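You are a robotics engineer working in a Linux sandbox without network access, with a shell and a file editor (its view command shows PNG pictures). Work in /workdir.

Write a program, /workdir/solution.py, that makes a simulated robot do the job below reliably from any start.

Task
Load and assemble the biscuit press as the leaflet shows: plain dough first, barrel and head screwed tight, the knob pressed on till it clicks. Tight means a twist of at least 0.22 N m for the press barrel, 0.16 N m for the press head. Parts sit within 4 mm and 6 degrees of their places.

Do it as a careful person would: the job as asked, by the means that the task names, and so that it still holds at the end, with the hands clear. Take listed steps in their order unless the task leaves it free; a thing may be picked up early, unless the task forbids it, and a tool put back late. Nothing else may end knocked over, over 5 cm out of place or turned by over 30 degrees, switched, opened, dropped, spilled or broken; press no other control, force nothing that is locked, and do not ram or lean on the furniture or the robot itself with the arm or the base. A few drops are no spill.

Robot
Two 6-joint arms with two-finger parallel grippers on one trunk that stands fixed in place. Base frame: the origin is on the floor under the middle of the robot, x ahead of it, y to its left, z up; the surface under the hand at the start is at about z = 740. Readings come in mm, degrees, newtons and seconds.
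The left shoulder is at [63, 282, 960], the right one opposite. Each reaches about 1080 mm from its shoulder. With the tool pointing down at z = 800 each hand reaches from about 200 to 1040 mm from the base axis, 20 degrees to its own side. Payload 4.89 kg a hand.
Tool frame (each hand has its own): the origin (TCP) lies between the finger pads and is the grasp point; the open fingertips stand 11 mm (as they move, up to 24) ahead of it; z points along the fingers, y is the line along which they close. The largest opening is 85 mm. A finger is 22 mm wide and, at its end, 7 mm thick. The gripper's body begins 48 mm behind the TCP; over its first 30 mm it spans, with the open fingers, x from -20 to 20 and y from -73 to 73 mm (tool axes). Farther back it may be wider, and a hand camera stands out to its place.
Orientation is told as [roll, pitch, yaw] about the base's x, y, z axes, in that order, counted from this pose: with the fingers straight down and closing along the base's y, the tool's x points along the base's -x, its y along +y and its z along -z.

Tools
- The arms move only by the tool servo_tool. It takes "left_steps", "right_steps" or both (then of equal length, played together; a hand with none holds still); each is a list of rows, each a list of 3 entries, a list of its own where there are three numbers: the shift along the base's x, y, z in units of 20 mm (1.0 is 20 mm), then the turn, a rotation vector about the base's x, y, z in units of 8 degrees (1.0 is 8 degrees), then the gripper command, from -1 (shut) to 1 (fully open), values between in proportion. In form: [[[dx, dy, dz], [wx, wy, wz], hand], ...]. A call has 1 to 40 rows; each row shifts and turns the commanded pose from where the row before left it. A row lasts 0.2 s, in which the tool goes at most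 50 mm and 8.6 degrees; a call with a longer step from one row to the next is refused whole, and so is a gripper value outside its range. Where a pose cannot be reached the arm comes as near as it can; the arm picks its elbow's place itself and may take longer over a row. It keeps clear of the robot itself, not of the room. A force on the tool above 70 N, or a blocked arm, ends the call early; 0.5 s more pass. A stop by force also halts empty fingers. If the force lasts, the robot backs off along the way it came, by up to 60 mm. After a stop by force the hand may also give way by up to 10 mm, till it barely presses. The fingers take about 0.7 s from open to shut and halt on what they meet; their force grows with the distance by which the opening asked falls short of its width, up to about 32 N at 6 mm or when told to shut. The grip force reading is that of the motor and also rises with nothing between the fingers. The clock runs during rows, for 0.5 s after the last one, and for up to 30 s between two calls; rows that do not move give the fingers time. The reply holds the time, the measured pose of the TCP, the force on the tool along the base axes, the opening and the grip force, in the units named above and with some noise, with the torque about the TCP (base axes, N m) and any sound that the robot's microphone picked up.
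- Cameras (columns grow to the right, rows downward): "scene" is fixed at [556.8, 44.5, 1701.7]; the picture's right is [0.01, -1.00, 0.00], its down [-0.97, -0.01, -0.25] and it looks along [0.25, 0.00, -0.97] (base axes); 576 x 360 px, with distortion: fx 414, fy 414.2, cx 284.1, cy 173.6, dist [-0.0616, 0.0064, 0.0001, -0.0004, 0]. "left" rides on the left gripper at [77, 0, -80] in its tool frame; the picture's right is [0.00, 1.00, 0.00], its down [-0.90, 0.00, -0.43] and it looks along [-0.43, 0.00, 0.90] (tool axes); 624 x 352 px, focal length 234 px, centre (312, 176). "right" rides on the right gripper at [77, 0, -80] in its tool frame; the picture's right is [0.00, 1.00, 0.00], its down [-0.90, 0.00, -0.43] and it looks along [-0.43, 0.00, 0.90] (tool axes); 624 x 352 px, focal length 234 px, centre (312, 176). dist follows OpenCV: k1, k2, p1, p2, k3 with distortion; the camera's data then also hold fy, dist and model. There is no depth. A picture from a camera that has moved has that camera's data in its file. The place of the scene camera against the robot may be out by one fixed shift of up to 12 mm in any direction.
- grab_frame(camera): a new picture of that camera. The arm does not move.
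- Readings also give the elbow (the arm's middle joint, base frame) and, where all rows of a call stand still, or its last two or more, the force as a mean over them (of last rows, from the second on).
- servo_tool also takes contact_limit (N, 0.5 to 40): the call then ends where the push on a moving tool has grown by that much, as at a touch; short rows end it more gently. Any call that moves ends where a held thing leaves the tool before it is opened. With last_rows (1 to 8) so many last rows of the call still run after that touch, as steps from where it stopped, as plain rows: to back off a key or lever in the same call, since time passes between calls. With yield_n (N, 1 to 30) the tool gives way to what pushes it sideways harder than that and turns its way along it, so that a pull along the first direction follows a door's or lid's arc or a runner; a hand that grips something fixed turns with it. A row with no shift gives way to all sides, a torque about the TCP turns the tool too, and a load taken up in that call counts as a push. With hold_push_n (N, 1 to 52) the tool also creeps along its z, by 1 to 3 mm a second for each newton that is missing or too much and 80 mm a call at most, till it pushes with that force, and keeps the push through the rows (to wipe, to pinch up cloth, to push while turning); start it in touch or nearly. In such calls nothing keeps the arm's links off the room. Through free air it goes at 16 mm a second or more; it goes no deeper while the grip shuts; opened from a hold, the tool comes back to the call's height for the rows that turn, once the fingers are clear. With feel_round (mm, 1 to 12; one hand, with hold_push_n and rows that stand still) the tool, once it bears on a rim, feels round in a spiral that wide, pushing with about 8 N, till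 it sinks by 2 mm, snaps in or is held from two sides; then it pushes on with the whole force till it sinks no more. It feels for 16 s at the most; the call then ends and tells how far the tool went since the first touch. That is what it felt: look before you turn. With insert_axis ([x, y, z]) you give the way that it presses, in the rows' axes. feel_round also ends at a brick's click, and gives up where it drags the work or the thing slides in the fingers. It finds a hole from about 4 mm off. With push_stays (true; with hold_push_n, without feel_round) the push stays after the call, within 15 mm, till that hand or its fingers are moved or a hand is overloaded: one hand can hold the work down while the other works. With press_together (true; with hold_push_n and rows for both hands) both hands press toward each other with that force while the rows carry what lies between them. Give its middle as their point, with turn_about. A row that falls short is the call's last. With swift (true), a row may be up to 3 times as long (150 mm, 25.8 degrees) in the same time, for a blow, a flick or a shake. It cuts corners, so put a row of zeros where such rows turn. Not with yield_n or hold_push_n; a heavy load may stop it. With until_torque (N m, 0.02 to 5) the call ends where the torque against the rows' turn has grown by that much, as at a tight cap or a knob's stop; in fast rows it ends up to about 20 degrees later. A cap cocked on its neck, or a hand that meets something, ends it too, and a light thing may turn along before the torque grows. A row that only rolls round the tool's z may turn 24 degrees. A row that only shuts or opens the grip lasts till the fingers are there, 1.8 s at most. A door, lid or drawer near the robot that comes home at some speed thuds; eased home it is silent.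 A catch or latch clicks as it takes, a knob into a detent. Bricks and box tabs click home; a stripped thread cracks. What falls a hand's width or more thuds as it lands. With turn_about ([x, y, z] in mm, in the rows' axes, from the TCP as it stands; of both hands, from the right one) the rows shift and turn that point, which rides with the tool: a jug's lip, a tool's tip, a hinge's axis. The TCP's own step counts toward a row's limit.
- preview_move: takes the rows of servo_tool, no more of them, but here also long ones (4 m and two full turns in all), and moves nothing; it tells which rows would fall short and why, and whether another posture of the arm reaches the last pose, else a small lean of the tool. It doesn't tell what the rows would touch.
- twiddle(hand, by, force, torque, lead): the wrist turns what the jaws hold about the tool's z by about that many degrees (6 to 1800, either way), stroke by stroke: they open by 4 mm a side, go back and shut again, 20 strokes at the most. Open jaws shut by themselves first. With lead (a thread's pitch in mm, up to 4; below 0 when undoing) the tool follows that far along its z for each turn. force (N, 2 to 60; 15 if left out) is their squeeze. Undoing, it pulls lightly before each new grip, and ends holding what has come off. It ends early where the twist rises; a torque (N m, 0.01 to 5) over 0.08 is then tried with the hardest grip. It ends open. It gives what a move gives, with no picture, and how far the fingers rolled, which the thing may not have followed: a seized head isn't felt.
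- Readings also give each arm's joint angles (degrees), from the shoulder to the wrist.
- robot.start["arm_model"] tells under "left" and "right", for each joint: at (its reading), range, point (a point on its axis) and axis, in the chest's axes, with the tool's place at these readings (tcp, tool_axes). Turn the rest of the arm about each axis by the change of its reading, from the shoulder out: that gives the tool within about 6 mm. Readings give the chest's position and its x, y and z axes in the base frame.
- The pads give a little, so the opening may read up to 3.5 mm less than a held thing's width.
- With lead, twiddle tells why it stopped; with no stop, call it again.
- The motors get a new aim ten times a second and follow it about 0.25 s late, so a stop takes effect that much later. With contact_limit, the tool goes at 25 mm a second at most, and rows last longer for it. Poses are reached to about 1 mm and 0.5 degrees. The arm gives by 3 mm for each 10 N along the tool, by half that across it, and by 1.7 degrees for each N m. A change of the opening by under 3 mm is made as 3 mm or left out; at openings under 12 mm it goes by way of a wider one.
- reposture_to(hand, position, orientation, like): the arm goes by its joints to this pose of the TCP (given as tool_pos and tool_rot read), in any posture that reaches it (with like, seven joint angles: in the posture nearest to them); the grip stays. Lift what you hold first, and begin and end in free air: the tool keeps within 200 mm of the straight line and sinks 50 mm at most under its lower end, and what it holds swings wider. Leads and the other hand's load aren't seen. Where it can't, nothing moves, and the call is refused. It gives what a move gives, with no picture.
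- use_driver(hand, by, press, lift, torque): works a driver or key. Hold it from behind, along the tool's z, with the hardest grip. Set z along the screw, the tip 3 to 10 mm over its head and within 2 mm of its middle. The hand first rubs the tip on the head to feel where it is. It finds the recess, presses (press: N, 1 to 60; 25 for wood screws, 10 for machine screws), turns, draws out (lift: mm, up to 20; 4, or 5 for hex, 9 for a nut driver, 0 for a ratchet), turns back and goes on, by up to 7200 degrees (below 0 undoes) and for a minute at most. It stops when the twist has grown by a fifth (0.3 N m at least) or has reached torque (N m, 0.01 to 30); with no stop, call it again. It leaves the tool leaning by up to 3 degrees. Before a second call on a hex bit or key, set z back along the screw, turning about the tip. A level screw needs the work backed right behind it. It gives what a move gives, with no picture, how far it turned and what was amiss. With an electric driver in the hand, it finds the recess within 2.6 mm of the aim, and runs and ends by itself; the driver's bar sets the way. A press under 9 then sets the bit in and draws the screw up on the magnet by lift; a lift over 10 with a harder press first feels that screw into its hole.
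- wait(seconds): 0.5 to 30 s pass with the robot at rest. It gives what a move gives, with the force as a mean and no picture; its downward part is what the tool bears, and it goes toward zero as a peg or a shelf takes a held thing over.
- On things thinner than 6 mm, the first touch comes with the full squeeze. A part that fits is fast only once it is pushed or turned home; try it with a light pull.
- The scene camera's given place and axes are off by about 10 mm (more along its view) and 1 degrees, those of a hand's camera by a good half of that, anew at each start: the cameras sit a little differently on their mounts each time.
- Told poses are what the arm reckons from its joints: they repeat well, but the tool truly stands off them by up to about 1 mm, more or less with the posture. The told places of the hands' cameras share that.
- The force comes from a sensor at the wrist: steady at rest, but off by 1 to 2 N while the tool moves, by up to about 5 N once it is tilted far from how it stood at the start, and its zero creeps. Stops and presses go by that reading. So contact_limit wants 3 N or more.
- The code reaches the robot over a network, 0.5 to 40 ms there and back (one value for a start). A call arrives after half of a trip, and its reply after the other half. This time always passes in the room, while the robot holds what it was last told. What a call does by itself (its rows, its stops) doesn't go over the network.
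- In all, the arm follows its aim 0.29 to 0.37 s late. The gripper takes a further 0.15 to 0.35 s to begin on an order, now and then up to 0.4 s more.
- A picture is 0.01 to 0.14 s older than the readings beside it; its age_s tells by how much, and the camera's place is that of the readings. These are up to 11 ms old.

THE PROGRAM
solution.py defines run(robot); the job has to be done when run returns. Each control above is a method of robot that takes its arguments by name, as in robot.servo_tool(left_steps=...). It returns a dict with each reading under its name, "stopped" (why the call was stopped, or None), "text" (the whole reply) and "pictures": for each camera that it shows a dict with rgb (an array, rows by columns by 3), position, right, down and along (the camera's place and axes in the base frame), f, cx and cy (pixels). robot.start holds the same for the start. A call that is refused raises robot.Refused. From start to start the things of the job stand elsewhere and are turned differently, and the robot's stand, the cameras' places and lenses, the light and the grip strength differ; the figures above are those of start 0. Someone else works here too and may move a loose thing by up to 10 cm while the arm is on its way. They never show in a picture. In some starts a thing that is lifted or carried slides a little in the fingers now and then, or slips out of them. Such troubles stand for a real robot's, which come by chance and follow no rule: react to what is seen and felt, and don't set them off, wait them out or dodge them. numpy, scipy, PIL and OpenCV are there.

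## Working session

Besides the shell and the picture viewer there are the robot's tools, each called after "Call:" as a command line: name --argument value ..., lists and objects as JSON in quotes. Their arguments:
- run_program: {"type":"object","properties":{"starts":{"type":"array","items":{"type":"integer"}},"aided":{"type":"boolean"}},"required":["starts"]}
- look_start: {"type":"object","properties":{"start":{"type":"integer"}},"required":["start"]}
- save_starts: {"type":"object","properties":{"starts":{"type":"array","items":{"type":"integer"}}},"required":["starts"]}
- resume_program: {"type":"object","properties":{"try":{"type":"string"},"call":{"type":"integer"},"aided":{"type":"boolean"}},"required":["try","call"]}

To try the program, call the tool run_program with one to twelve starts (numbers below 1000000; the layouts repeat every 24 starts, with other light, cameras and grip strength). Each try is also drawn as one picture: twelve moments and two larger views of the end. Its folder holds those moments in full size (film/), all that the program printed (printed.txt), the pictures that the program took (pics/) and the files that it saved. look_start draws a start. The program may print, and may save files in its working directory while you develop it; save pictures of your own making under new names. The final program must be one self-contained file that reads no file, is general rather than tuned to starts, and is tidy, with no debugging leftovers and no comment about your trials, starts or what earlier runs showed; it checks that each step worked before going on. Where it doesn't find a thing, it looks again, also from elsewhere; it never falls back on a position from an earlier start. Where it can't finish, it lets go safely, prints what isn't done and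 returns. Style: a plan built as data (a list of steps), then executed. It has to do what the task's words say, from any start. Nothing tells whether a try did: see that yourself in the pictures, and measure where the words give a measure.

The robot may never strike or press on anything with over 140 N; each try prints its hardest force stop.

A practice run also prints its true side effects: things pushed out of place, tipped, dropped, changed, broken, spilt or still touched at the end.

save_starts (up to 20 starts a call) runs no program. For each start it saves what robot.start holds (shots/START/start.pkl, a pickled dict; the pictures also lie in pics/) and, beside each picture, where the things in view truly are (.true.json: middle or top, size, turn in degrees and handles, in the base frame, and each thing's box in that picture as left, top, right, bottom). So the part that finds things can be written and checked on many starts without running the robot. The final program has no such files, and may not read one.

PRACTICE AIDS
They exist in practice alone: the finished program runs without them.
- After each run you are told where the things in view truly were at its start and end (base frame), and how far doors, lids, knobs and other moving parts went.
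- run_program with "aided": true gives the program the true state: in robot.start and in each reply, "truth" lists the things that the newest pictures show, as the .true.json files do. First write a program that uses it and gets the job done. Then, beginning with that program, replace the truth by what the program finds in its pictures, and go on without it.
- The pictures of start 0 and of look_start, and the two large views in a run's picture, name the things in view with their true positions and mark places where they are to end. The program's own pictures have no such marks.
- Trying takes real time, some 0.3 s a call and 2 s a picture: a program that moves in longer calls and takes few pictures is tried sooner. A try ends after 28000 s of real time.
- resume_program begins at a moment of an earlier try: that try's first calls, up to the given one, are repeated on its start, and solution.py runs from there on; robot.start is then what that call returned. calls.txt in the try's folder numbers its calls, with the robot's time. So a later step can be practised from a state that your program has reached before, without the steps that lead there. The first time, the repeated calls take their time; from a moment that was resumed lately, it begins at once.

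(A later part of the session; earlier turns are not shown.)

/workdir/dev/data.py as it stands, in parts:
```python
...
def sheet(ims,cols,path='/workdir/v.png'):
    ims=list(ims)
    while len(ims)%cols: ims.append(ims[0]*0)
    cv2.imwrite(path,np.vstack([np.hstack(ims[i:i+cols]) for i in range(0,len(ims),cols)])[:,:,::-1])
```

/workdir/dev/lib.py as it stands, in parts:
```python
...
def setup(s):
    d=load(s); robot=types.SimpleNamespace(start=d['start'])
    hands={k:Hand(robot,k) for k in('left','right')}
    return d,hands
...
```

View /workdir/v.png

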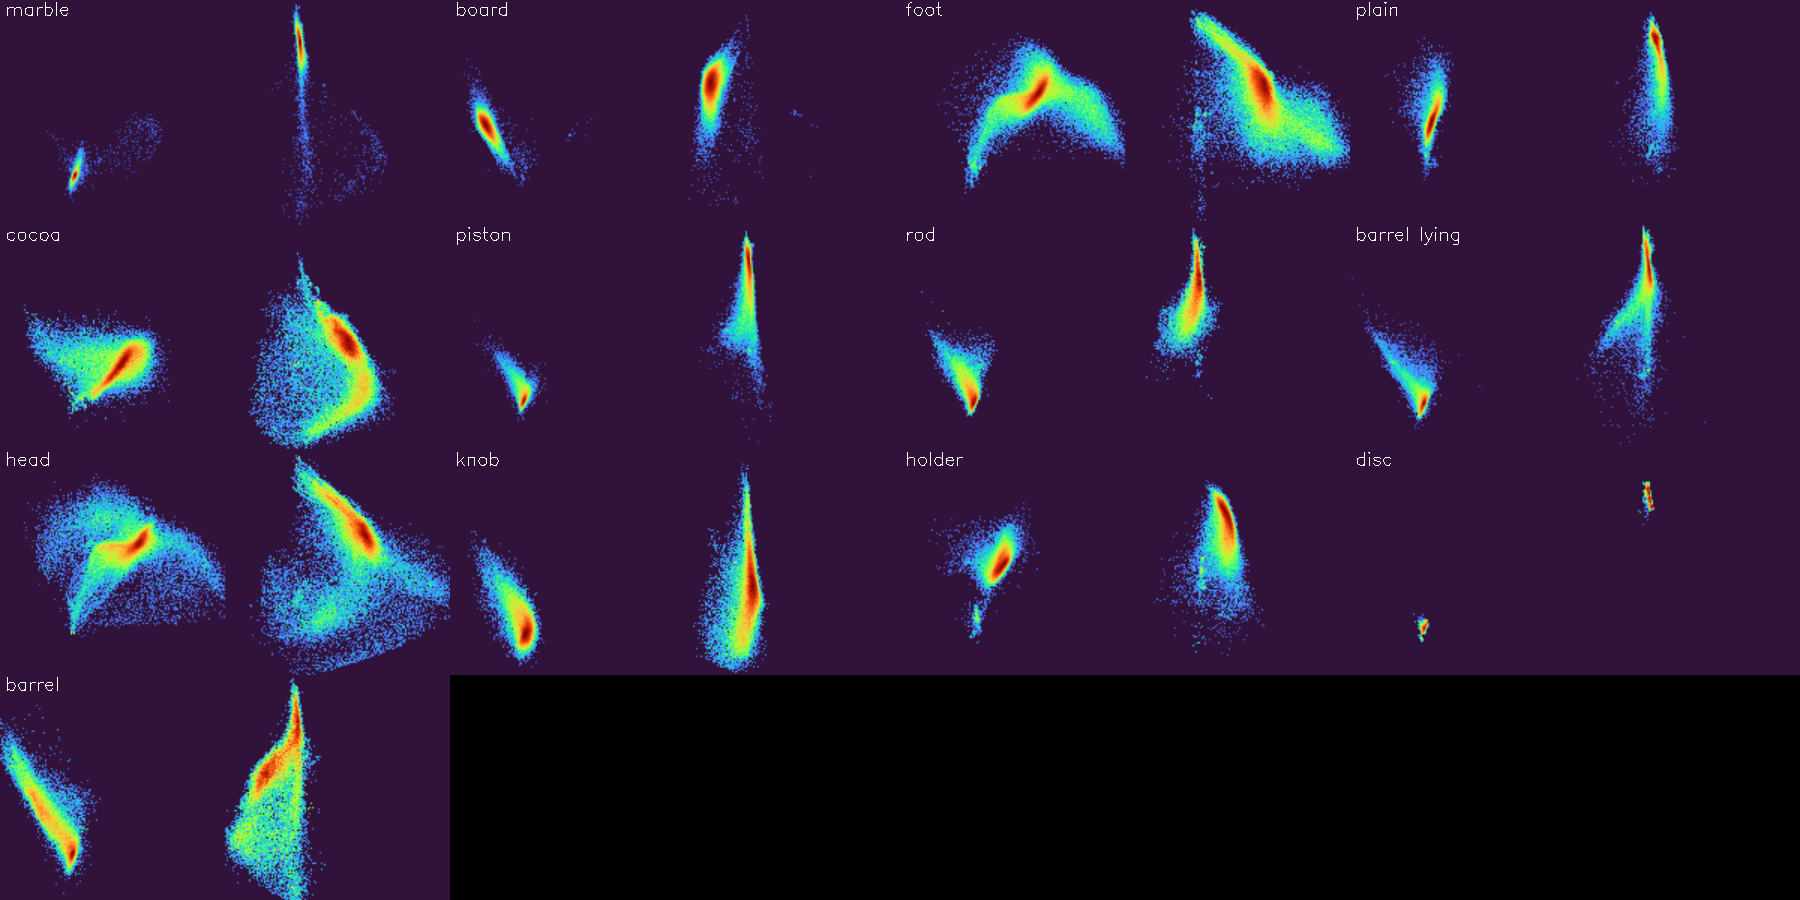

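```bash
cd /workdir; ls; ls dev; cat dev/p1_core.py
```

```text
dev
m0.png
m1.png
pics
runs
shots
solution.py
start0
v.png
base.py
cal.pkl
col.pkl
data.py
lib.py
mont.py
p1_core.py
p2_shapes.py
p3_vision.py
t_cal.py
t_col.py
t_col2.py
t_hough.py
t_ik.py
t_ov.py
t_rect.py
t_res.py
x_data.py
x_profiles.py
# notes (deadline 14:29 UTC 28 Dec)
Leaflet: 1 foot,2 disc,3 barrel(screw),4 plain,5 cocoa,6 piston(boss up),7 head(screw),8 rod,9 knob.
dev/base.py = exploration lib (cat it + run() into solution.py); dev/mont.py montage -> v.png. shots/0..23 saved starts.
board top z=752, table 740. fingertip offset tip(w) in base.py verified. foot loose (2.5N), may be moved freely (no side effect).
foot: 92 dia,27 high, collar dia 64 z+16..27, seat z+16. disc on pedestal (z792-794), grip edges w=45, release w/ tips on rim -> drops in.
barrel 49x100 symmetric; thread starts with bottom at 778, seats at 770, pitch 2.5 (~3.05 turns). running torque .03; foot slips at T=0.0113*(push+3).
pads slip at ~26N axial (grip reading 44). twiddle slow (11 s/120deg). hold_push leaves commanded pose deeper.
layout oddities: knob on side/upside down off board (4,9,12,20,22), piston tilted on edge(16,19), cocoa lying/tilted(16,20); barrel lying in 10 of 24.
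rim-pressing tighten FAILS. Two-hand works (run 012): L holds barrel from top yaw -80, lifts 50; R = rv([75,0,0])@down(-90), grips collar (contact 13 ahead of TCP at collar top-2); torque up to .9 no strip; 2deg=.25Nm.
rows that ONLY roll may be 24deg. 
"""Loads and assembles the biscuit press with two arms.

The parts are found in the hand cameras' pictures by colour and outline. A part that lies, leans
or is far away is first stood up at a handy place. Every part is then put in from above. Lengths
are in mm, angles in degrees, forces in N, all in the base frame unless a name says otherwise.
"""
import math
from dataclasses import dataclass, field

import cv2
import numpy as np
from scipy.optimize import minimize
from scipy.spatial.transform import Rotation


class Trouble(Exception):
    """A step did not work out; it may be tried again."""


# ---------------------------------------------------------------------------------- geometry

UP = np.array([0.0, 0.0, 1.0])
FINGERS_DOWN = np.diag([-1.0, 1.0, -1.0])


def unit(v):
    v = np.asarray(v, float)
    return v / np.maximum(np.linalg.norm(v, axis=-1, keepdims=True), 1e-9)


def norm(v):
    return np.linalg.norm(v, axis=-1)


def at_height(p, z):
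    return np.array([p[0], p[1], z], float)


def heading(angle):
    return np.array([math.cos(math.radians(angle)), math.sin(math.radians(angle)), 0.0])


def azimuth(v):
    return math.degrees(math.atan2(v[1], v[0]))


def angle_between(a, b):
    return math.degrees(math.acos(np.clip(unit(a) @ unit(b), -1, 1)))


def turn(vector):
    return Rotation.from_rotvec(np.asarray(vector, float), degrees=True).as_matrix()


def turn_vector(matrix):
    return Rotation.from_matrix(matrix).as_rotvec(degrees=True)


def swing(a, b):
    """The shortest turn that takes direction a to direction b, as a rotation vector."""
    axis = np.cross(a, b)
    if norm(axis) < 1e-9:
        axis = np.cross(a, [1.0, 0.0, 0.0] if abs(a[0]) < 0.9 else [0.0, 1.0, 0.0])
    return unit(axis) * angle_between(a, b)


def upright(yaw, lean=0.0):
    """Tool axes for fingers down; a lean tips them toward the yaw, with the camera below."""
    return turn(yaw * UP) @ turn([0, -lean, 0]) @ FINGERS_DOWN


def yaw_and_tilt(rot):
    tilt = swing(-UP, rot[:, 2])
    return azimuth(-(turn(-tilt) @ rot)[:, 0]), tilt


# ------------------------------------------------------------------------------- the hardware

FULL_OPENING = 85.0
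LENS_PLACE = np.array([77.0, 0.0, -80.0])


def tip_length(opening):
    """How far the fingertips stand ahead of the TCP; they swing forward as they close."""
    return math.sqrt(57.5 ** 2 - (opening / 2 - 5.5) ** 2) - 33.0


def hand_blocks(opening):
    """The gripper with its camera as boxes in the tool frame: (low corner, high corner)."""
    tip, half = tip_length(opening), opening / 2
    knuckle = 58 + 15 * opening / FULL_OPENING
    side = [((-11, half, tip - 14), (11, half + 8, tip)),
            ((-11, half, tip - 30), (11, half + 15, tip - 14)),
            ((-14, half, tip - 56), (14, half + 26, tip - 30)),
            ((-20, 0, -80), (20, knuckle, tip - 62))]
    other = [((lo[0], -hi[1], lo[2]), (hi[0], -lo[1], hi[2])) for lo, hi in side]
    body = [((-38, -42, -145), (38, 42, -78)),
            ((-64, -20, -145), (-38, 20, -98)),
            ((38, -8, -125), (70, 8, -88)),
            ((62, -18, -112), (104, 18, -70))]
    return np.array(side + other + body, float)


def hand_points(opening):
    """Points spread over the boxes of the gripper."""
    points = []
    for lo, hi in hand_blocks(opening):
        pitch = 7.5 if hi[2] > -30 else 16
        grid = np.stack(np.meshgrid(*[np.linspace(a, b, max(2, math.ceil((b - a) / pitch) + 1))
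                                      for a, b in zip(lo, hi)]), -1).reshape(-1, 3)
        points.append(grid[((grid == lo) | (grid == hi)).any(1)])
    return np.vstack(points)


class Kinematics:
    """Closed-form joint angles of one arm in its elbow-up posture; the left is the mirrored right."""

    def __init__(self, start, side):
        model = start["arm_model"][side]
        point, axis = np.array(model["point"]), np.array(model["axis"])
        self.mirror = np.array([1.0, -1.0 if side == "left" else 1.0, 1.0])
        self.base = point[0] + start["chest position"]
        self.upper = norm(np.cross(point[3] - point[1], axis[1]))
        self.fore = norm(np.cross(point[4] - point[3], axis[1]))
        self.offset = abs((point[6] - point[0]) @ axis[1])
        self.wrist = abs((point[6] - point[4]) @ axis[5])
        self.tool = abs((model["tcp"] - point[5]) @ axis[6])
        limits = np.array(model["range"])[[0, 1, 3, 4, 5, 6]]
        self.low, self.high = limits[:, 0] + 4, limits[:, 1] - 4
        self.low[[0, 2, 4]] = -30, 16, 12  # neither swung outward, stretched, nor wrist in line

    def solve(self, pos, rot):
        """Joint angles and points along the forearm and wrist, for any stack of poses."""
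        rot = rot * self.mirror * self.mirror[:, None]
        x, z = rot[..., 0], rot[..., 2]
        centre = (pos - self.base) * self.mirror - self.tool * z
        reach = np.maximum(norm(centre[..., :2]), self.offset)
        pan = np.arctan2(centre[..., 1], centre[..., 0]) - np.arcsin(self.offset / reach)
        out = np.stack([np.cos(pan), np.sin(pan), 0 * pan], -1)
        inward = np.cross(UP, out)
        link = unit(np.cross(z, inward))
        wrist = centre - self.wrist * link - self.offset * inward
        bend = np.arccos(np.clip(((wrist ** 2).sum(-1) - self.upper ** 2 - self.fore ** 2)
                                 / (2 * self.upper * self.fore), -1, 1))
        lift = (np.arctan2((wrist * out).sum(-1), wrist[..., 2])
                - np.arctan2(self.fore * np.sin(bend), self.upper + self.fore * np.cos(bend)))
        slope = np.arctan2(-link[..., 2], (link * out).sum(-1))
        roll = np.arctan2(-(x * np.cross(z, link)).sum(-1), -(x * link).sum(-1))
        flex = np.arccos(np.clip((z * inward).sum(-1), -1, 1))
        joints = np.degrees(np.stack([pan, lift, bend, lift + bend - slope, flex, roll], -1))
        elbow = self.upper * (np.sin(lift)[..., None] * out + np.cos(lift)[..., None] * UP)
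        knee = wrist + self.offset * inward
        links = np.stack([(elbow + 3 * wrist) / 4, wrist - 25 * inward, wrist + 50 * inward,
                          knee - 20 * link, knee + 40 * link, centre - 20 * z, centre + 60 * z], -2)
        return joints, links * self.mirror + self.base

    def slack(self, pos, rot):
        """Degrees left to the nearest joint limit; below zero the pose is out of reach."""
        joints = self.solve(np.asarray(pos, float), rot)[0]
        return np.minimum(joints - self.low, self.high - joints).min(-1)


class Hand:
    """One arm with its gripper: keeps the commanded pose and turns poses into rows."""

    def __init__(self, robot, side):
        self.robot, self.side = robot, side
        self.kin = Kinematics(robot.start, side)
        self.sounds = []
        self.take(robot.start)
        self.sync()
        camera = robot.start["pictures"][side]
        self.lens_axes = np.array([camera["right"], camera["down"], camera["along"]]) @ self.rot
        self.lens_fix = np.zeros(6)  # shift and turn of the true camera against the told one
        self.asked = min(self.opening, FULL_OPENING)

    def take(self, reply):
        get = lambda name: np.array(reply[f"{self.side}_{name}"], float)
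        self.pos, self.force, self.torque = get("tool_pos"), get("contact_force"), get("torque")
        self.rot = Rotation.from_euler("xyz", get("tool_rot"), degrees=True).as_matrix() @ FINGERS_DOWN
        self.opening, self.squeeze = float(get("gripper_width")), float(get("grasp_force"))
        self.stopped = reply.get("stopped") or ""
        self.sounds += [line[6:].strip() for line in reply["text"].splitlines() if line.startswith("heard:")]

    def sync(self):
        self.aim_pos, self.aim_rot = self.pos.copy(), self.rot.copy()

    def play(self, steps, **options):
        """Runs (shift, turn) steps as rows; tells whether they all ran."""
        grip = float(np.clip(self.asked / FULL_OPENING * 2 - 1, -1, 1))
        for first in range(0, len(steps), 40):
            batch = steps[first:first + 40]
            rows = [[(np.asarray(shift) / 20).tolist(), (np.asarray(spin) / 8).tolist(), grip]
                    for shift, spin in batch]
            self.take(self.robot.servo_tool(**{self.side + "_steps": rows}, **options))
            for shift, spin in batch:
                self.aim_pos, self.aim_rot = self.aim_pos + shift, turn(spin) @ self.aim_rot
            if self.stopped or "hold_push_n" in options:
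                self.sync()
            if self.stopped:
                return False
        return True

    def rest(self, rows=3, **options):
        return self.play([(np.zeros(3), np.zeros(3))] * rows, **options)

    def grip(self, opening):
        self.asked = opening
        if not self.rest(1):
            self.rest(3)

    def route(self, start, goal, stride=40.0):
        """Poses along a straight line, turning the way round that the wrist allows, or None."""
        (pos0, rot0), (pos1, rot1) = start, goal
        (yaw0, tilt0), (yaw1, tilt1) = yaw_and_tilt(rot0), yaw_and_tilt(rot1)
        short = (yaw1 - yaw0 + 180) % 360 - 180
        for spin in (short, short - math.copysign(360, short)):
            count = max(1, math.ceil(max(norm(pos1 - pos0) / stride, (abs(spin) + norm(tilt1 - tilt0)) / 8.3)))
            share = np.arange(count + 1)[:, None] / count
            pos = pos0 + share * (pos1 - pos0)
            rot = turn(tilt0 + share * (tilt1 - tilt0)) @ turn((yaw0 + share * spin) * UP) @ FINGERS_DOWN
            joints = self.kin.solve(pos, rot)[0]
            inside = (joints > self.kin.low - 4) & (joints < self.kin.high + 3)
            if inside[1:].all() and np.abs(np.diff(joints, axis=0)).max() < 45:
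                return pos, rot
        return None

    def follow(self, pos, rot, **options):
        steps = zip(np.diff(pos, axis=0), turn_vector(rot[1:] @ rot[:-1].transpose(0, 2, 1)))
        return self.play(list(steps), **options)

    def go(self, pos=None, rot=None, stride=40.0, **options):
        """Moves straight to a pose; tells whether it got there without a stop."""
        goal = (self.aim_pos if pos is None else np.asarray(pos, float), self.aim_rot if rot is None else rot)
        path = self.route((self.aim_pos, self.aim_rot), goal, stride)
        if path is None:
            raise Trouble(f"the {self.side} hand cannot reach {np.round(goal[0])}")
        return self.follow(*path, **options)

    def rise(self, by, **options):
        return self.go(self.aim_pos + by * UP, **options)

    def settle(self, pos, rot, within=0.35, tries=8):
        """Nudges the tool until it reads the pose; the joints stick by about half a millimetre."""
        self.go(pos, rot, stride=10)
        for _ in range(tries):
            miss, askew = pos - self.pos, turn_vector(rot @ self.rot.T)
            if norm(miss[:2]) < within and abs(miss[2]) < 0.7 and norm(askew) < 0.6:
                break
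            if norm(miss) > 8:
                raise Trouble(f"the {self.side} hand is held up")
            self.play([(0.6 * miss, 0.4 * askew)])
        self.aim_pos, self.aim_rot = np.array(pos, float), rot
```

```bash
cd /workdir; cat dev/p2_shapes.py dev/p3_vision.py; cat dev/data.py dev/lib.py
```

```text
# ---------------------------------------------------------------------------------- the things

class Shape:
    """A solid of revolution about z, or with a stretch a block with rounded corners.

    The profile lists (radius, height) corners: along the underside outward, up, and back in.
    """
    CELL, MARGIN, FACETS = 0.25, 50.0, 48

    def __init__(self, colour, profile, stretch=(0.0, 0.0), pitch=3.0):
        self.colour, self.profile, self.stretch = colour, np.array(profile, float), np.array(stretch)
        self.radius, self.height = self.profile.max(0)
        self.extent = math.hypot(self.radius + norm(self.stretch), self.height / 2)
        self.build_field()
        self.build_edges(pitch)

    def build_field(self):
        size = ((self.profile.max(0) + 2 * self.MARGIN) / self.CELL).astype(int)
        solid = np.zeros(size[::-1], np.uint8)
        for half in (self.profile, self.profile * [-1, 1]):
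            cv2.fillPoly(solid, [np.round((half + self.MARGIN) / self.CELL).astype(np.int32)], 1)
        away = lambda mask: cv2.distanceTransform(mask, cv2.DIST_L2, cv2.DIST_MASK_PRECISE)
        self.field = (away(1 - solid) - away(solid)) * self.CELL

    def build_edges(self, pitch):
        """Samples every edge of a mesh, with its direction and the normals of its two faces."""
        def circle(offset):
            angle = (np.arange(self.FACETS) + offset) * 2 * np.pi / self.FACETS
            return np.stack([np.cos(angle), np.sin(angle)], -1)

        def spin(section, ring, stretch):
            flat = section[:, None, :1] * ring + np.sign(ring) * stretch
            return np.concatenate([flat, np.broadcast_to(section[:, None, 1:], flat.shape[:2] + (1,))], -1)

        self.rings = spin(self.profile, circle(0.5), self.stretch)
        faces = spin(unit(np.roll(self.profile, -1, 0) - self.profile)[:, ::-1] * [1, -1], circle(1), 0)
        start = np.concatenate([self.rings, self.rings]).reshape(-1, 3)
        span = np.concatenate([np.roll(self.rings, -1, 1), np.roll(self.rings, -1, 0)]).reshape(-1, 3) - start
        sides = np.stack([np.concatenate([faces, faces]),
                          np.concatenate([np.roll(faces, 1, 0), np.roll(faces, 1, 1)])], -2).reshape(-1, 2, 3)
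        radius = self.profile[:, 0]
        real = np.repeat(np.r_[radius > 0, np.abs(faces[:, 0, 2]) < 0.99] & np.r_[radius >= 0, radius > 0], self.FACETS)
        count = np.ceil(norm(span) / pitch).astype(int) * real
        edge = np.repeat(np.arange(len(count)), count)
        share = np.concatenate([(np.arange(n) + 0.5) / n for n in count if n])
        self.points = start[edge] + share[:, None] * span[edge]
        self.spans, self.sides = span[edge] / count[edge, None], sides[edge]
        convex = (np.cross(self.sides[:, 1], self.sides[:, 0]) * self.spans).sum(-1) < 0
        self.crease = convex & ((self.sides[:, 0] * self.sides[:, 1]).sum(-1) < 0.6)

    def distance(self, points):
        """Signed distance of points in the shape's own frame, saturating at the margin."""
        flat = np.abs(points[..., :2]) - self.stretch if self.stretch.any() else points[..., :2]
        radius = norm(np.maximum(flat, 0)) if self.stretch.any() else norm(flat)
        cell = lambda v, size: np.clip((v + self.MARGIN) / self.CELL + 0.5, 0, size - 1).astype(int)
        return self.field[cell(points[..., 2], self.field.shape[0]), cell(radius, self.field.shape[1])]


DOUGH = [(0, 0), (19, 0), (20.3, 1.5), (20.3, 33.5), (19, 35), (0, 35)]
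SHAPES = {
    "foot": Shape("copper", [(28, 0), (46, 0), (46, 3), (33.3, 14), (32.2, 17), (32.2, 27), (26.3, 27),
                             (25, 24.5), (25, 16), (18.7, 15.5), (18.7, 14.9)]),
    "disc": Shape("steel", [(0, 0), (24.6, 0), (24.6, 2), (0, 2)]),
    "barrel": Shape("steel", [(22, 0), (24.4, 0), (24.4, 100), (22, 100)]),
    "plain": Shape("yellow", DOUGH),
    "cocoa": Shape("brown", DOUGH),
    "piston": Shape("white", [(0, 0), (21, 0), (21, 10), (11, 10), (11, 26), (7, 26), (5.6, 23), (5.6, 12), (0, 12)]),
    "head": Shape("copper", [(25, 0), (29.8, 0), (29.8, 13.5), (28.4, 16), (11, 16), (11, 26), (6.6, 26),
                             (5.6, 24), (5.6, 10), (25, 10)]),
    "rod": Shape("steel", [(0, 0), (3, 0), (5, 3), (5, 107.5), (3.5, 110), (0, 110)]),
    "knob": Shape("black", [(5, 0), (10.5, 0), (11, 4), (16, 7), (18, 11), (18, 17), (15.8, 21.5), (9, 24.3), (0, 25),
                            (0, 12), (5, 12)]),
    "holder": Shape("tan", [(0, 0), (1, 0), (1, 30), (0, 30)], stretch=(64, 24)),
    "board": Shape("green", [(0, 0), (1, 0), (1, 12), (0, 12)], stretch=(164, 299), pitch=8),
}
TABLE_TOP = 740.0
BOARD_TOP = TABLE_TOP + SHAPES["board"].height


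@dataclass(eq=False)
class Thing:
    name: str
    pos: np.ndarray  # the middle of its underside
    rot: np.ndarray = field(default_factory=lambda: np.eye(3))

    @property
    def shape(self):
        return SHAPES[self.name]

    @property
    def axis(self):
        return self.rot[:, 2]

    @property
    def middle(self):
        return self.pos + self.axis * self.shape.height / 2

    @property
    def tilt(self):
        return angle_between(self.axis, UP)

    def copy(self):
        return Thing(self.name, self.pos.copy(), self.rot.copy())

    def placed(self, points):
        return points @ self.rot.T + self.pos

    def distance(self, points):
        return self.shape.distance((points - self.pos) @ self.rot)

    def nudge(self, shift, spin=(0, 0, 0)):
        middle = self.middle + shift
        self.rot = turn(spin) @ self.rot
        self.pos = middle - self.axis * self.shape.height / 2

    def hides(self, points, eye, margin):
        """Which points it hides from the eye."""
        ray = unit(eye - points)
        along = ((self.middle - points) * ray).sum(-1)
        room = self.shape.extent ** 2 - ((self.middle - points) ** 2).sum(-1) + along ** 2
        half = np.sqrt(np.maximum(room, 0))
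        near = np.flatnonzero((room > 0) & (along + half > 1.5))
        depth = np.linspace(np.maximum(along - half, 1.5)[near], (along + half)[near], 56).T
        hidden = np.zeros(len(points), bool)
        hidden[near] = self.distance(points[near, None] + depth[..., None] * ray[near, None]).min(-1, initial=9) < margin
        return hidden


# -------------------------------------------------------------------------------------- seeing

class Picture:
    """One picture of a hand's camera, which follows later corrections of that camera's place."""

    def __init__(self, data, hand):
        self.hand, self.rgb = hand, data["rgb"]
        self.focal, self.centre = data["f"], np.array([data["cx"], data["cy"]]) - 0.5
        self.told_axes = np.array([data["right"], data["down"], data["along"]], float)
        self.tool_pos, self.tool_rot = hand.pos.copy(), self.told_axes.T @ hand.lens_axes
        self.told_eye = self.tool_pos + self.tool_rot @ LENS_PLACE
        red, green, blue = np.moveaxis(cv2.GaussianBlur(self.rgb.astype(np.float32), (0, 0), 0.6), -1, 0)
        self.tones = np.dstack([(red + green + blue) / 3, red - green, 0.7 * (blue - green)])
        self.open = np.ones(self.rgb.shape[:2], np.uint8)  # not covered by the hand's own fingers
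        for low, high in hand_blocks(hand.opening)[:8]:
            corners = np.array([[x, y, z] for x in (low[0], high[0]) for y in (low[1], high[1])
                                for z in (max(low[2], -62), high[2])])
            hull = cv2.convexHull(self.project(corners @ self.tool_rot.T + self.tool_pos).astype(np.int32))
            cv2.fillConvexPoly(self.open, hull, 0)
        self.open = cv2.erode(self.open, np.ones((5, 5), np.uint8), borderValue=0)

    @property
    def eye(self):
        return self.told_eye + self.hand.lens_fix[:3] @ self.told_axes

    @property
    def axes(self):
        return self.told_axes @ turn(self.hand.lens_fix[3:] @ self.told_axes).T

    def project(self, points):
        local = (points - self.eye) @ self.axes.T
        return self.centre + self.focal * local[..., :2] / np.maximum(local[..., 2:], 1.0)

    def silhouette(self, thing, grow=0):
        mask = np.zeros(self.open.shape, np.uint8)
        rings = np.round(8 * self.project(thing.placed(thing.shape.rings))).astype(np.int32)
        for band in np.concatenate([rings, np.roll(rings, 1, 0)], 1):
            cv2.fillConvexPoly(mask, cv2.convexHull(band), 1, shift=3)
        brush = np.ones((2 * abs(grow) + 1,) * 2, np.uint8)
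        return (cv2.dilate if grow > 0 else cv2.erode)(mask, brush) > 0

    def on_plane(self, pixels, z):
        ray = np.concatenate([(pixels - self.centre) / self.focal, np.ones(pixels.shape[:-1] + (1,))], -1) @ self.axes
        return self.eye + ray * (z - self.eye[2]) / np.minimum(ray[..., 2:], -0.05)

    @staticmethod
    def sample(image, pixels):
        flat = pixels.reshape(len(pixels), -1, 2).astype(np.float32)
        return cv2.remap(image, flat, None, cv2.INTER_LINEAR).reshape(pixels.shape[:-1] + image.shape[2:])

    def edges(self, thing, others, reach):
        """Finds the thing's visible edges in the picture, at most reach pixels from where they are due."""
        shape, eye, axes = thing.shape, self.eye, self.axes
        facing = (shape.sides * ((eye - thing.pos) @ thing.rot - shape.points)[:, None]).sum(-1) > 0
        shown = (facing[:, 0] != facing[:, 1]) | (facing[:, 0] & shape.crease)
        points, spans = thing.placed(shape.points[shown]), shape.spans[shown] @ thing.rot.T
        keep = self.sample(self.open, self.project(points)) > 0
        for other in [thing] + [o for o in others if o.name not in (thing.name, "board")]:
            keep[keep] = ~other.hides(points[keep], eye, -0.6 if other is thing else 0.5)
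        if keep.sum() < 6:
            return None
        points, spans = points[keep], spans[keep]
        pixels, local = self.project(points), (points - eye) @ axes.T
        slope = (axes[:2] - (local[:, :2] / local[:, 2:])[..., None] * axes[2]) * (self.focal / local[:, 2, None, None])
        run = (slope @ spans[..., None])[..., 0]
        along = unit(run)
        across = along[:, ::-1] * [1, -1]
        steps = np.arange(-reach - 1, reach + 1.01, 0.5)
        grid = (pixels[:, None, None] + steps[:, None, None] * across[:, None, None]
                + np.array([-1.0, 0.0, 1.0])[:, None] * along[:, None, None])
        tones = self.sample(self.tones, grid).mean(2)
        change = norm(tones[:, 2:] - tones[:, :-2])
        peak = (change[:, 1:-1] >= change[:, :-2]) & (change[:, 1:-1] >= change[:, 2:])
        merit = peak * np.sqrt(change[:, 1:-1]) * np.exp(-0.9 * (steps[2:-2] / reach) ** 2)
        best, rows = merit.argmax(1), np.arange(len(points))
        before, top, after = (change[rows, best + k] for k in range(3))
        offset = steps[best + 2] + np.clip(0.25 * (after - before) / np.maximum(2 * top - before - after, 1e-3), -0.5, 0.5)
        strength = peak.any(1) * top ** 2 / (top ** 2 + 6.0 ** 2)
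        return Edges(points, (across[:, None] @ slope)[:, 0], offset, norm(run), strength)


@dataclass
class Edges:
    points: np.ndarray  # on the thing
    pull: np.ndarray  # pixels across the edge for each millimetre that a point moves
    offset: np.ndarray  # pixels from where the edge is due to where it was found
    length: np.ndarray
    strength: np.ndarray

    def jacobian(self, pivot):
        return np.hstack([self.pull, np.radians(np.cross(self.points - pivot, self.pull))])

    @property
    def support(self):
        """How many pixels of edge are where they are due."""
        return (self.length * self.strength * np.exp(-0.5 * (self.offset / 0.6) ** 2)).sum()


def adjust(things, pictures, others, rule, reaches=(5, 3, 2, 1.5), hands=()):
    """Fits the things' poses, and the given hands' cameras, to the edges in the pictures.

    rule(thing) gives what else is known of a pose: rows and right-hand sides, in standard deviations.
    """
    slots = {id(item): slice(6 * k, 6 * k + 6) for k, item in enumerate([*things, *hands])}
    size = 6 * len(slots)

    def spread(rows, item):
        wide = np.zeros((len(rows), size))
        wide[:, slots[id(item)]] = rows
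        return wide

    for reach in reaches:
        rows, offsets, weights = [np.zeros((0, size))], [[]], [[]]
        for picture in pictures:
            for thing in things:
                edges = picture.edges(thing, others, reach)
                if edges is None:
                    continue
                rows.append(spread(edges.jacobian(thing.middle), thing))
                if picture.hand in hands:
                    frame = np.kron(np.eye(2), picture.told_axes.T)
                    rows[-1] -= spread(edges.jacobian(picture.eye) @ frame, picture.hand)
                offsets.append(edges.offset)
                weights.append(edges.strength * np.minimum(edges.length, 5) / 2)
        rows, offsets, weights = np.vstack(rows), np.concatenate(offsets), np.concatenate(weights)
        known = [(spread(a, thing), b) for thing in things for a, b in [rule(thing)]]
        known += [(spread(np.diag(1 / LENS_SPREAD), hand), -hand.lens_fix / LENS_SPREAD) for hand in hands]
        a, b = np.vstack([a for a, _ in known]), np.concatenate([b for _, b in known])
        step = np.zeros(size)
        for scale in np.geomspace(reach, max(0.35, reach / 5), 5):
            weighted = rows.T * weights / (1 + ((offsets - rows @ step) / scale) ** 2) ** 2
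            step = np.linalg.solve(weighted @ rows + a.T @ a + 0.01 * np.eye(size), weighted @ offsets + a.T @ b)
        for thing in things:
            thing.nudge(*step[slots[id(thing)]].reshape(2, 3))
        for hand in hands:
            hand.lens_fix = hand.lens_fix + step[slots[id(hand)]]


LENS_SPREAD = np.array([5.0, 5.0, 5.0, 0.6, 0.6, 0.6])


def standing_at(z):
    """The rule for a thing that stands upright at a known height."""
    return lambda thing: (np.eye(6)[2:5] * 30, 30 * np.r_[z - thing.pos[2], swing(thing.axis, UP)[:2]])
import pickle,glob,cv2,numpy as np
def load(s):
    d=pickle.load(open(glob.glob(f'/workdir/runs/02[123]_start{s}/data.pkl')[0],'rb'))
    for e in d['log']: e['pic']['rgb']=cv2.imdecode(e['pic']['rgb'],1)
    d['truth']=d['log'][-1]['truth']
    return d
def sheet(ims,cols,path='/workdir/v.png'):
    ims=list(ims)
    while len(ims)%cols: ims.append(ims[0]*0)
    cv2.imwrite(path,np.vstack([np.hstack(ims[i:i+cols]) for i in range(0,len(ims),cols)])[:,:,::-1])
import glob,time,sys,types
for f in sorted(glob.glob('/workdir/dev/p[0-9]_*.py')): exec(compile(open(f).read(),f,'exec'))
from data import load,sheet
NAMES={'foot':'biscuit press foot','disc':'star disc','plain':'plain dough log','cocoa':'cocoa dough log','piston':'press piston','rod':'press rod','barrel':'press barrel','head':'press head','knob':'press knob','holder':'beech holder','board':'green prep board'}
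def setup(s):
    d=load(s); robot=types.SimpleNamespace(start=d['start'])
    hands={k:Hand(robot,k) for k in('left','right')}
    return d,hands
def pic_of(e,hands):
    h=hands[e['side']]; h.opening=e['opening']; h.pos=e['pos']; p=Picture(e['pic'],h); p.tag=e['tag']; return p
def true_things(T):
    out={}
    for k,n in NAMES.items():
        o=T.get(n)
        if not o: continue
        c=np.array(o['centre']); R=np.eye(3)
        if k=='holder': R=turn(o['yaw']*UP)
        if k=='board': R=turn((o['yaw']+90)*UP)
        if o['tilt']>3:
            if k!='barrel': continue
            R=turn(o['yaw']*UP)@turn([90,0,0]); t=Thing(k,c-R[:,2]*50,R)
        else: t=Thing(k,at_height(c,o['foot_top_z'][0]),R)
        out[k]=t
    return out
def draw(p,things,others=(),sc=2,im=None):
    im=cv2.resize(p.rgb,None,fx=sc,fy=sc,interpolation=cv2.INTER_CUBIC)
    for t in things:
        e=p.edges(t,others,1.5)
        if e is None: continue
        for uv,o,s in zip((p.project(e.points)+0.5)*sc-0.5,e.offset,e.strength):
            cv2.circle(im,tuple(int(round(x*8)) for x in uv),6,(0,255,255) if abs(o)<0.6 and s>0.5 else (255,0,255),-1,cv2.LINE_AA,3)
    return im
def crop(p,im,t,half=60,sc=2):
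    u,v=(p.project(t.middle)*sc).astype(int); h=half*sc
    return np.pad(im,((h*9,h*9),(h*9,h*9),(0,0)))[v+8*h:v+10*h,u+8*h:u+10*h]
```

```bash
cd /workdir; cat dev/x_data.py; cat dev/t_col2.py; cat dev/t_cal.py; ls runs | tail -30
```

```text
import pickle,time
def run(robot):
    L,R=Hand(robot,'left'),Hand(robot,'right')
    T={}; log=[]
    def merge(t):
        if isinstance(t,dict): t=t.get('things',t)
        for o in t: T[o['name']]=o
    merge(robot.start['truth'])
    def snap(H,tag):
        rep=robot.grab_frame(camera=H.side); merge(rep['truth'])
        pic=dict(rep['pictures'][H.side]); pic['rgb']=cv2.imencode('.png',np.ascontiguousarray(pic['rgb']))[1]
        log.append(dict(tag=tag,side=H.side,pos=H.pos,rot=H.rot,opening=H.opening,pic=pic,truth=dict(T)))
    def park(H): H.go([540,c[1]+(300 if H is L else -400),1060],upright(0))
    if 'green prep board' in T: c=np.array(T['green prep board']['centre'])
    else:
        f=np.array(T['press rod']['centre'] if 'press rod' in T else T['press barrel']['centre']); c=f+[-42,-120,0]
    for H,s in((L,1),(R,-1)):
        park(R if H is L else L)
        H.go([c[0]-110,c[1]+s*150,1080],upright(0,12)); snap(H,'survey')
        p=np.array([min(c[0]-40,780),c[1]*0.7+s*110,0])
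        for yaw,z in((90*s,1020),(-90*s,1020),(-140*s,940)):
            H.go(at_height(p,z),upright(yaw)); snap(H,'survey')
        H.go(at_height(p,1000),upright(0))
    cur=R
    names=[n for n in T if any(k in n for k in('foot','disc','dough','piston','rod','barrel','head','knob'))]
    names.sort(key=lambda n:T[n]['centre'][1])
    rng=np.random.default_rng(int(c[0]*7+c[1]+1000))
    for n in names:
        o=T[n]; p=np.array(o['centre']); H=L if p[1]>0 else R
        if H is not cur: cur.go(at_height(cur.aim_pos*[0.9,1,1],1000),upright(0)); park(cur); cur=H
        views=[(rng.uniform(-100,100),0,max(895,o['foot_top_z'][1]+85))]
        if 'knob' in n or o['tilt']>5: views+=[(-65,25,895),(65,25,895)]
        for yaw,lean,z in views:
            for yy,ll in[(yaw,lean),(yaw/2,lean+12),(yaw/2,lean+22),(0,25)]:
                rot=upright(yy,ll); pos=p-rot[:,2]*(z-p[2])/-rot[2,2]
                if H.kin.slack(pos,rot)>2: break
            try:
                H.asked=min(85,o['size'][0]+24); H.go(pos,rot); snap(H,n)
            except Trouble as e: print(n,e)
    pickle.dump(dict(log=log,start={k:v for k,v in robot.start.items() if k!='truth'}),open('data.pkl','wb'))
    cur.go(cur.aim_pos*[0.9,1,1]+[0,0,60]); cur.grip(0); cur.rest(3); print('empty',cur.squeeze)
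from lib import *
import pickle
X=pickle.load(open('col.pkl','rb')); ims=[]
for k,v in X.items():
    c=v[:,:3]/v[:,3:6]; s=c.sum(1)+0.15
    f=np.c_[np.log(s/3.15),(c[:,0]-c[:,1])/s,(c[:,1]-c[:,2])/s]
    print(k.ljust(13),*[np.percentile(f[:,i],[3,16,50,84,97]).round(2).tolist() for i in range(3)])
    a=np.histogram2d(f[:,2],f[:,1],bins=150,range=[[-0.1,0.35],[-0.3,0.6]])[0][::-1]; b=np.histogram2d(f[:,0],f[:,1],bins=150,range=[[-3,0.7],[-0.3,0.6]])[0][::-1]
    im=cv2.applyColorMap((np.hstack([np.log1p(x)/np.log1p(x.max()) for x in(a,b)])*255).astype(np.uint8),cv2.COLORMAP_TURBO)[:,:,::-1]
    im=cv2.resize(im,None,fx=1.5,fy=1.5); cv2.putText(im,k,(5,15),0,0.6,(255,255,255)); ims.append(im)
sheet(ims,4)
from lib import *
import pickle
D={s:load(s) for s in range(96,120)}
def test(use_names,close=False,save=False,fromtool=True,verbose=False):
    E={}; C={}; cal={}
    for s,d in D.items():
        H={k:Hand(types.SimpleNamespace(start=d['start']),k) for k in('left','right')}
        P=[pic_of(e,H) for e in d['log']]; cal[s]={}
        for p,e in zip(P,d['log']):
            p.e=p.told_eye-(e['pos']+p.tool_rot@[77,0,-80])
            if fromtool: p.told_eye=p.told_eye-p.e
        T=true_things(d['truth'])
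        for h in H.values():
            S=[p for p in P if (p.tag=='survey' or close) and p.hand is h]
            W={k:t.copy() for k,t in T.items()}; o=list(W.values())
            rule=lambda t: standing_at(T[t.name].pos[2])(t)
            adjust([W['board']],S,o,rule,(12,8,5,3,2),hands=[h])
            adjust([W[k] for k in use_names if k in W and W[k].tilt<3],S,o,rule,(3,2,1.5,1.5),hands=[h])
            cal[s][h.side]=h.lens_fix.copy(); errs=[]
            for k in T:
                if k in('board','holder') or T[k].tilt>3: continue
                r=[]
                for p in P:
                    uv=p.project(T[k].middle)
                    if p.hand is h and norm(T[k].middle-p.eye)<260 and 150<uv[0]<474 and 40<uv[1]<200:
                        t=W[k].copy(); adjust([t],[p],o,rule,(3,2,1.5)); r.append(t.pos[:2]); errs.append((t.pos-T[k].pos)[:2])
                        if p.tag==NAMES[k]: E.setdefault(k,[]).append(np.r_[(t.pos-T[k].pos)[:2],((t.pos-T[k].pos)@p.tool_rot)[:2]])
                if len(r)>1: C.setdefault(k,[]).extend(norm(r-np.mean(r,0))*np.sqrt(len(r)/(len(r)-1)))
            es=np.array([p.e for p in P if p.hand is h])
            if verbose and s<102: print(s,h.side,'e',es.mean(0).round(2),es.std(0).round(2),'err',np.mean(errs,0).round(2))
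    print(use_names,close,fromtool)
    for k,v in sorted(E.items()): v=np.array(v); print(' ',k,len(v),'tool bias',v.mean(0).round(2)[2:],'sd',v.std(0).round(2)[:2],'consist',len(C[k]),np.percentile(C[k],[50,90,100]).round(2))
    if save: pickle.dump(cal,open('cal.pkl','wb'))
if __name__=='__main__':
    test(('foot','head','piston','disc','barrel'),fromtool=False,verbose=True)
    test(('foot','head','piston','disc','barrel'),verbose=True)
    test(('board','foot','head','piston','disc','barrel'))
015_start2
016_start2
017_start2
018_start2
019_start22
020_start22
021_start100
021_start105
021_start112
021_start96
022_start101
022_start102
022_start103
022_start104
022_start106
022_start107
022_start108
022_start97
022_start98
022_start99
023_start109
023_start110
023_start111
023_start113
023_start114
023_start115
023_start116
023_start117
023_start118
023_start119
```

View /workdir/start0/pics/000_scene.png

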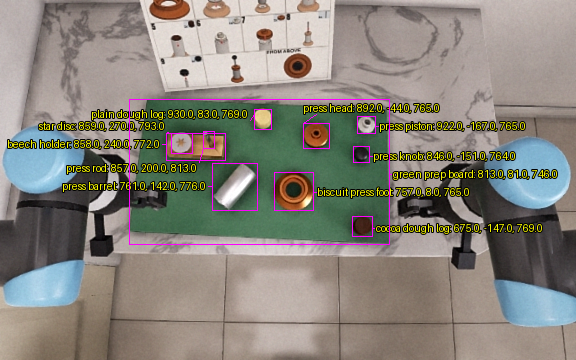

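```bash
cd /workdir/dev; cat > t_show.py <<'E'
from lib import *
import sys
s=int(sys.argv[1]); d,H=setup(s)
ims=[e['pic']['rgb'] for e in d['log'] if e['tag']=='survey']
sheet(ims,2)
for k,o in d['truth'].items(): print(k,o['centre'],o['tilt'],o['yaw'],o['foot_top_z'])
E
python t_show.py 116
```

```text
biscuit press foot [817.0, -41.0, 765.0] 0 -4.0 [752.0, 779.0]
star disc [887.0, 207.0, 793.0] 0 -89.0 [792.0, 794.0]
plain dough log [810.0, 251.0, 769.0] 0 -127.0 [752.0, 787.0]
cocoa dough log [737.0, -300.0, 764.0] 27 -55.0 [736.0, 792.0]
press piston [977.0, -111.0, 765.0] 0 -82.0 [752.0, 778.0]
press rod [888.0, 137.0, 813.0] 0 -89.0 [758.0, 868.0]
press barrel [851.0, 67.0, 776.0] 90 78.0 [752.0, 801.0]
press head [729.0, 69.0, 765.0] 0 -46.0 [752.0, 778.0]
press knob [862.0, -311.0, 758.0] 90 -5.0 [736.0, 779.0]
beech holder [888.0, 177.0, 772.0] 0 -89.0 [752.0, 792.0]
green prep board [850.0, 17.0, 746.0] 0 -89.0 [740.0, 752.0]
biscuit press leaflet [1154.0, 37.0, 873.0] 0 -85.0 [740.0, 1005.0]Traceback (most recent call last):
  File "/workdir/dev/t_show.py", line 6, in <module>
    for k,o in d['truth'].items(): print(k,o['centre'],o['tilt'],o['yaw'],o['foot_top_z'])
                                                       ~^^^^^^^^
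KeyError: 'tilt'
```

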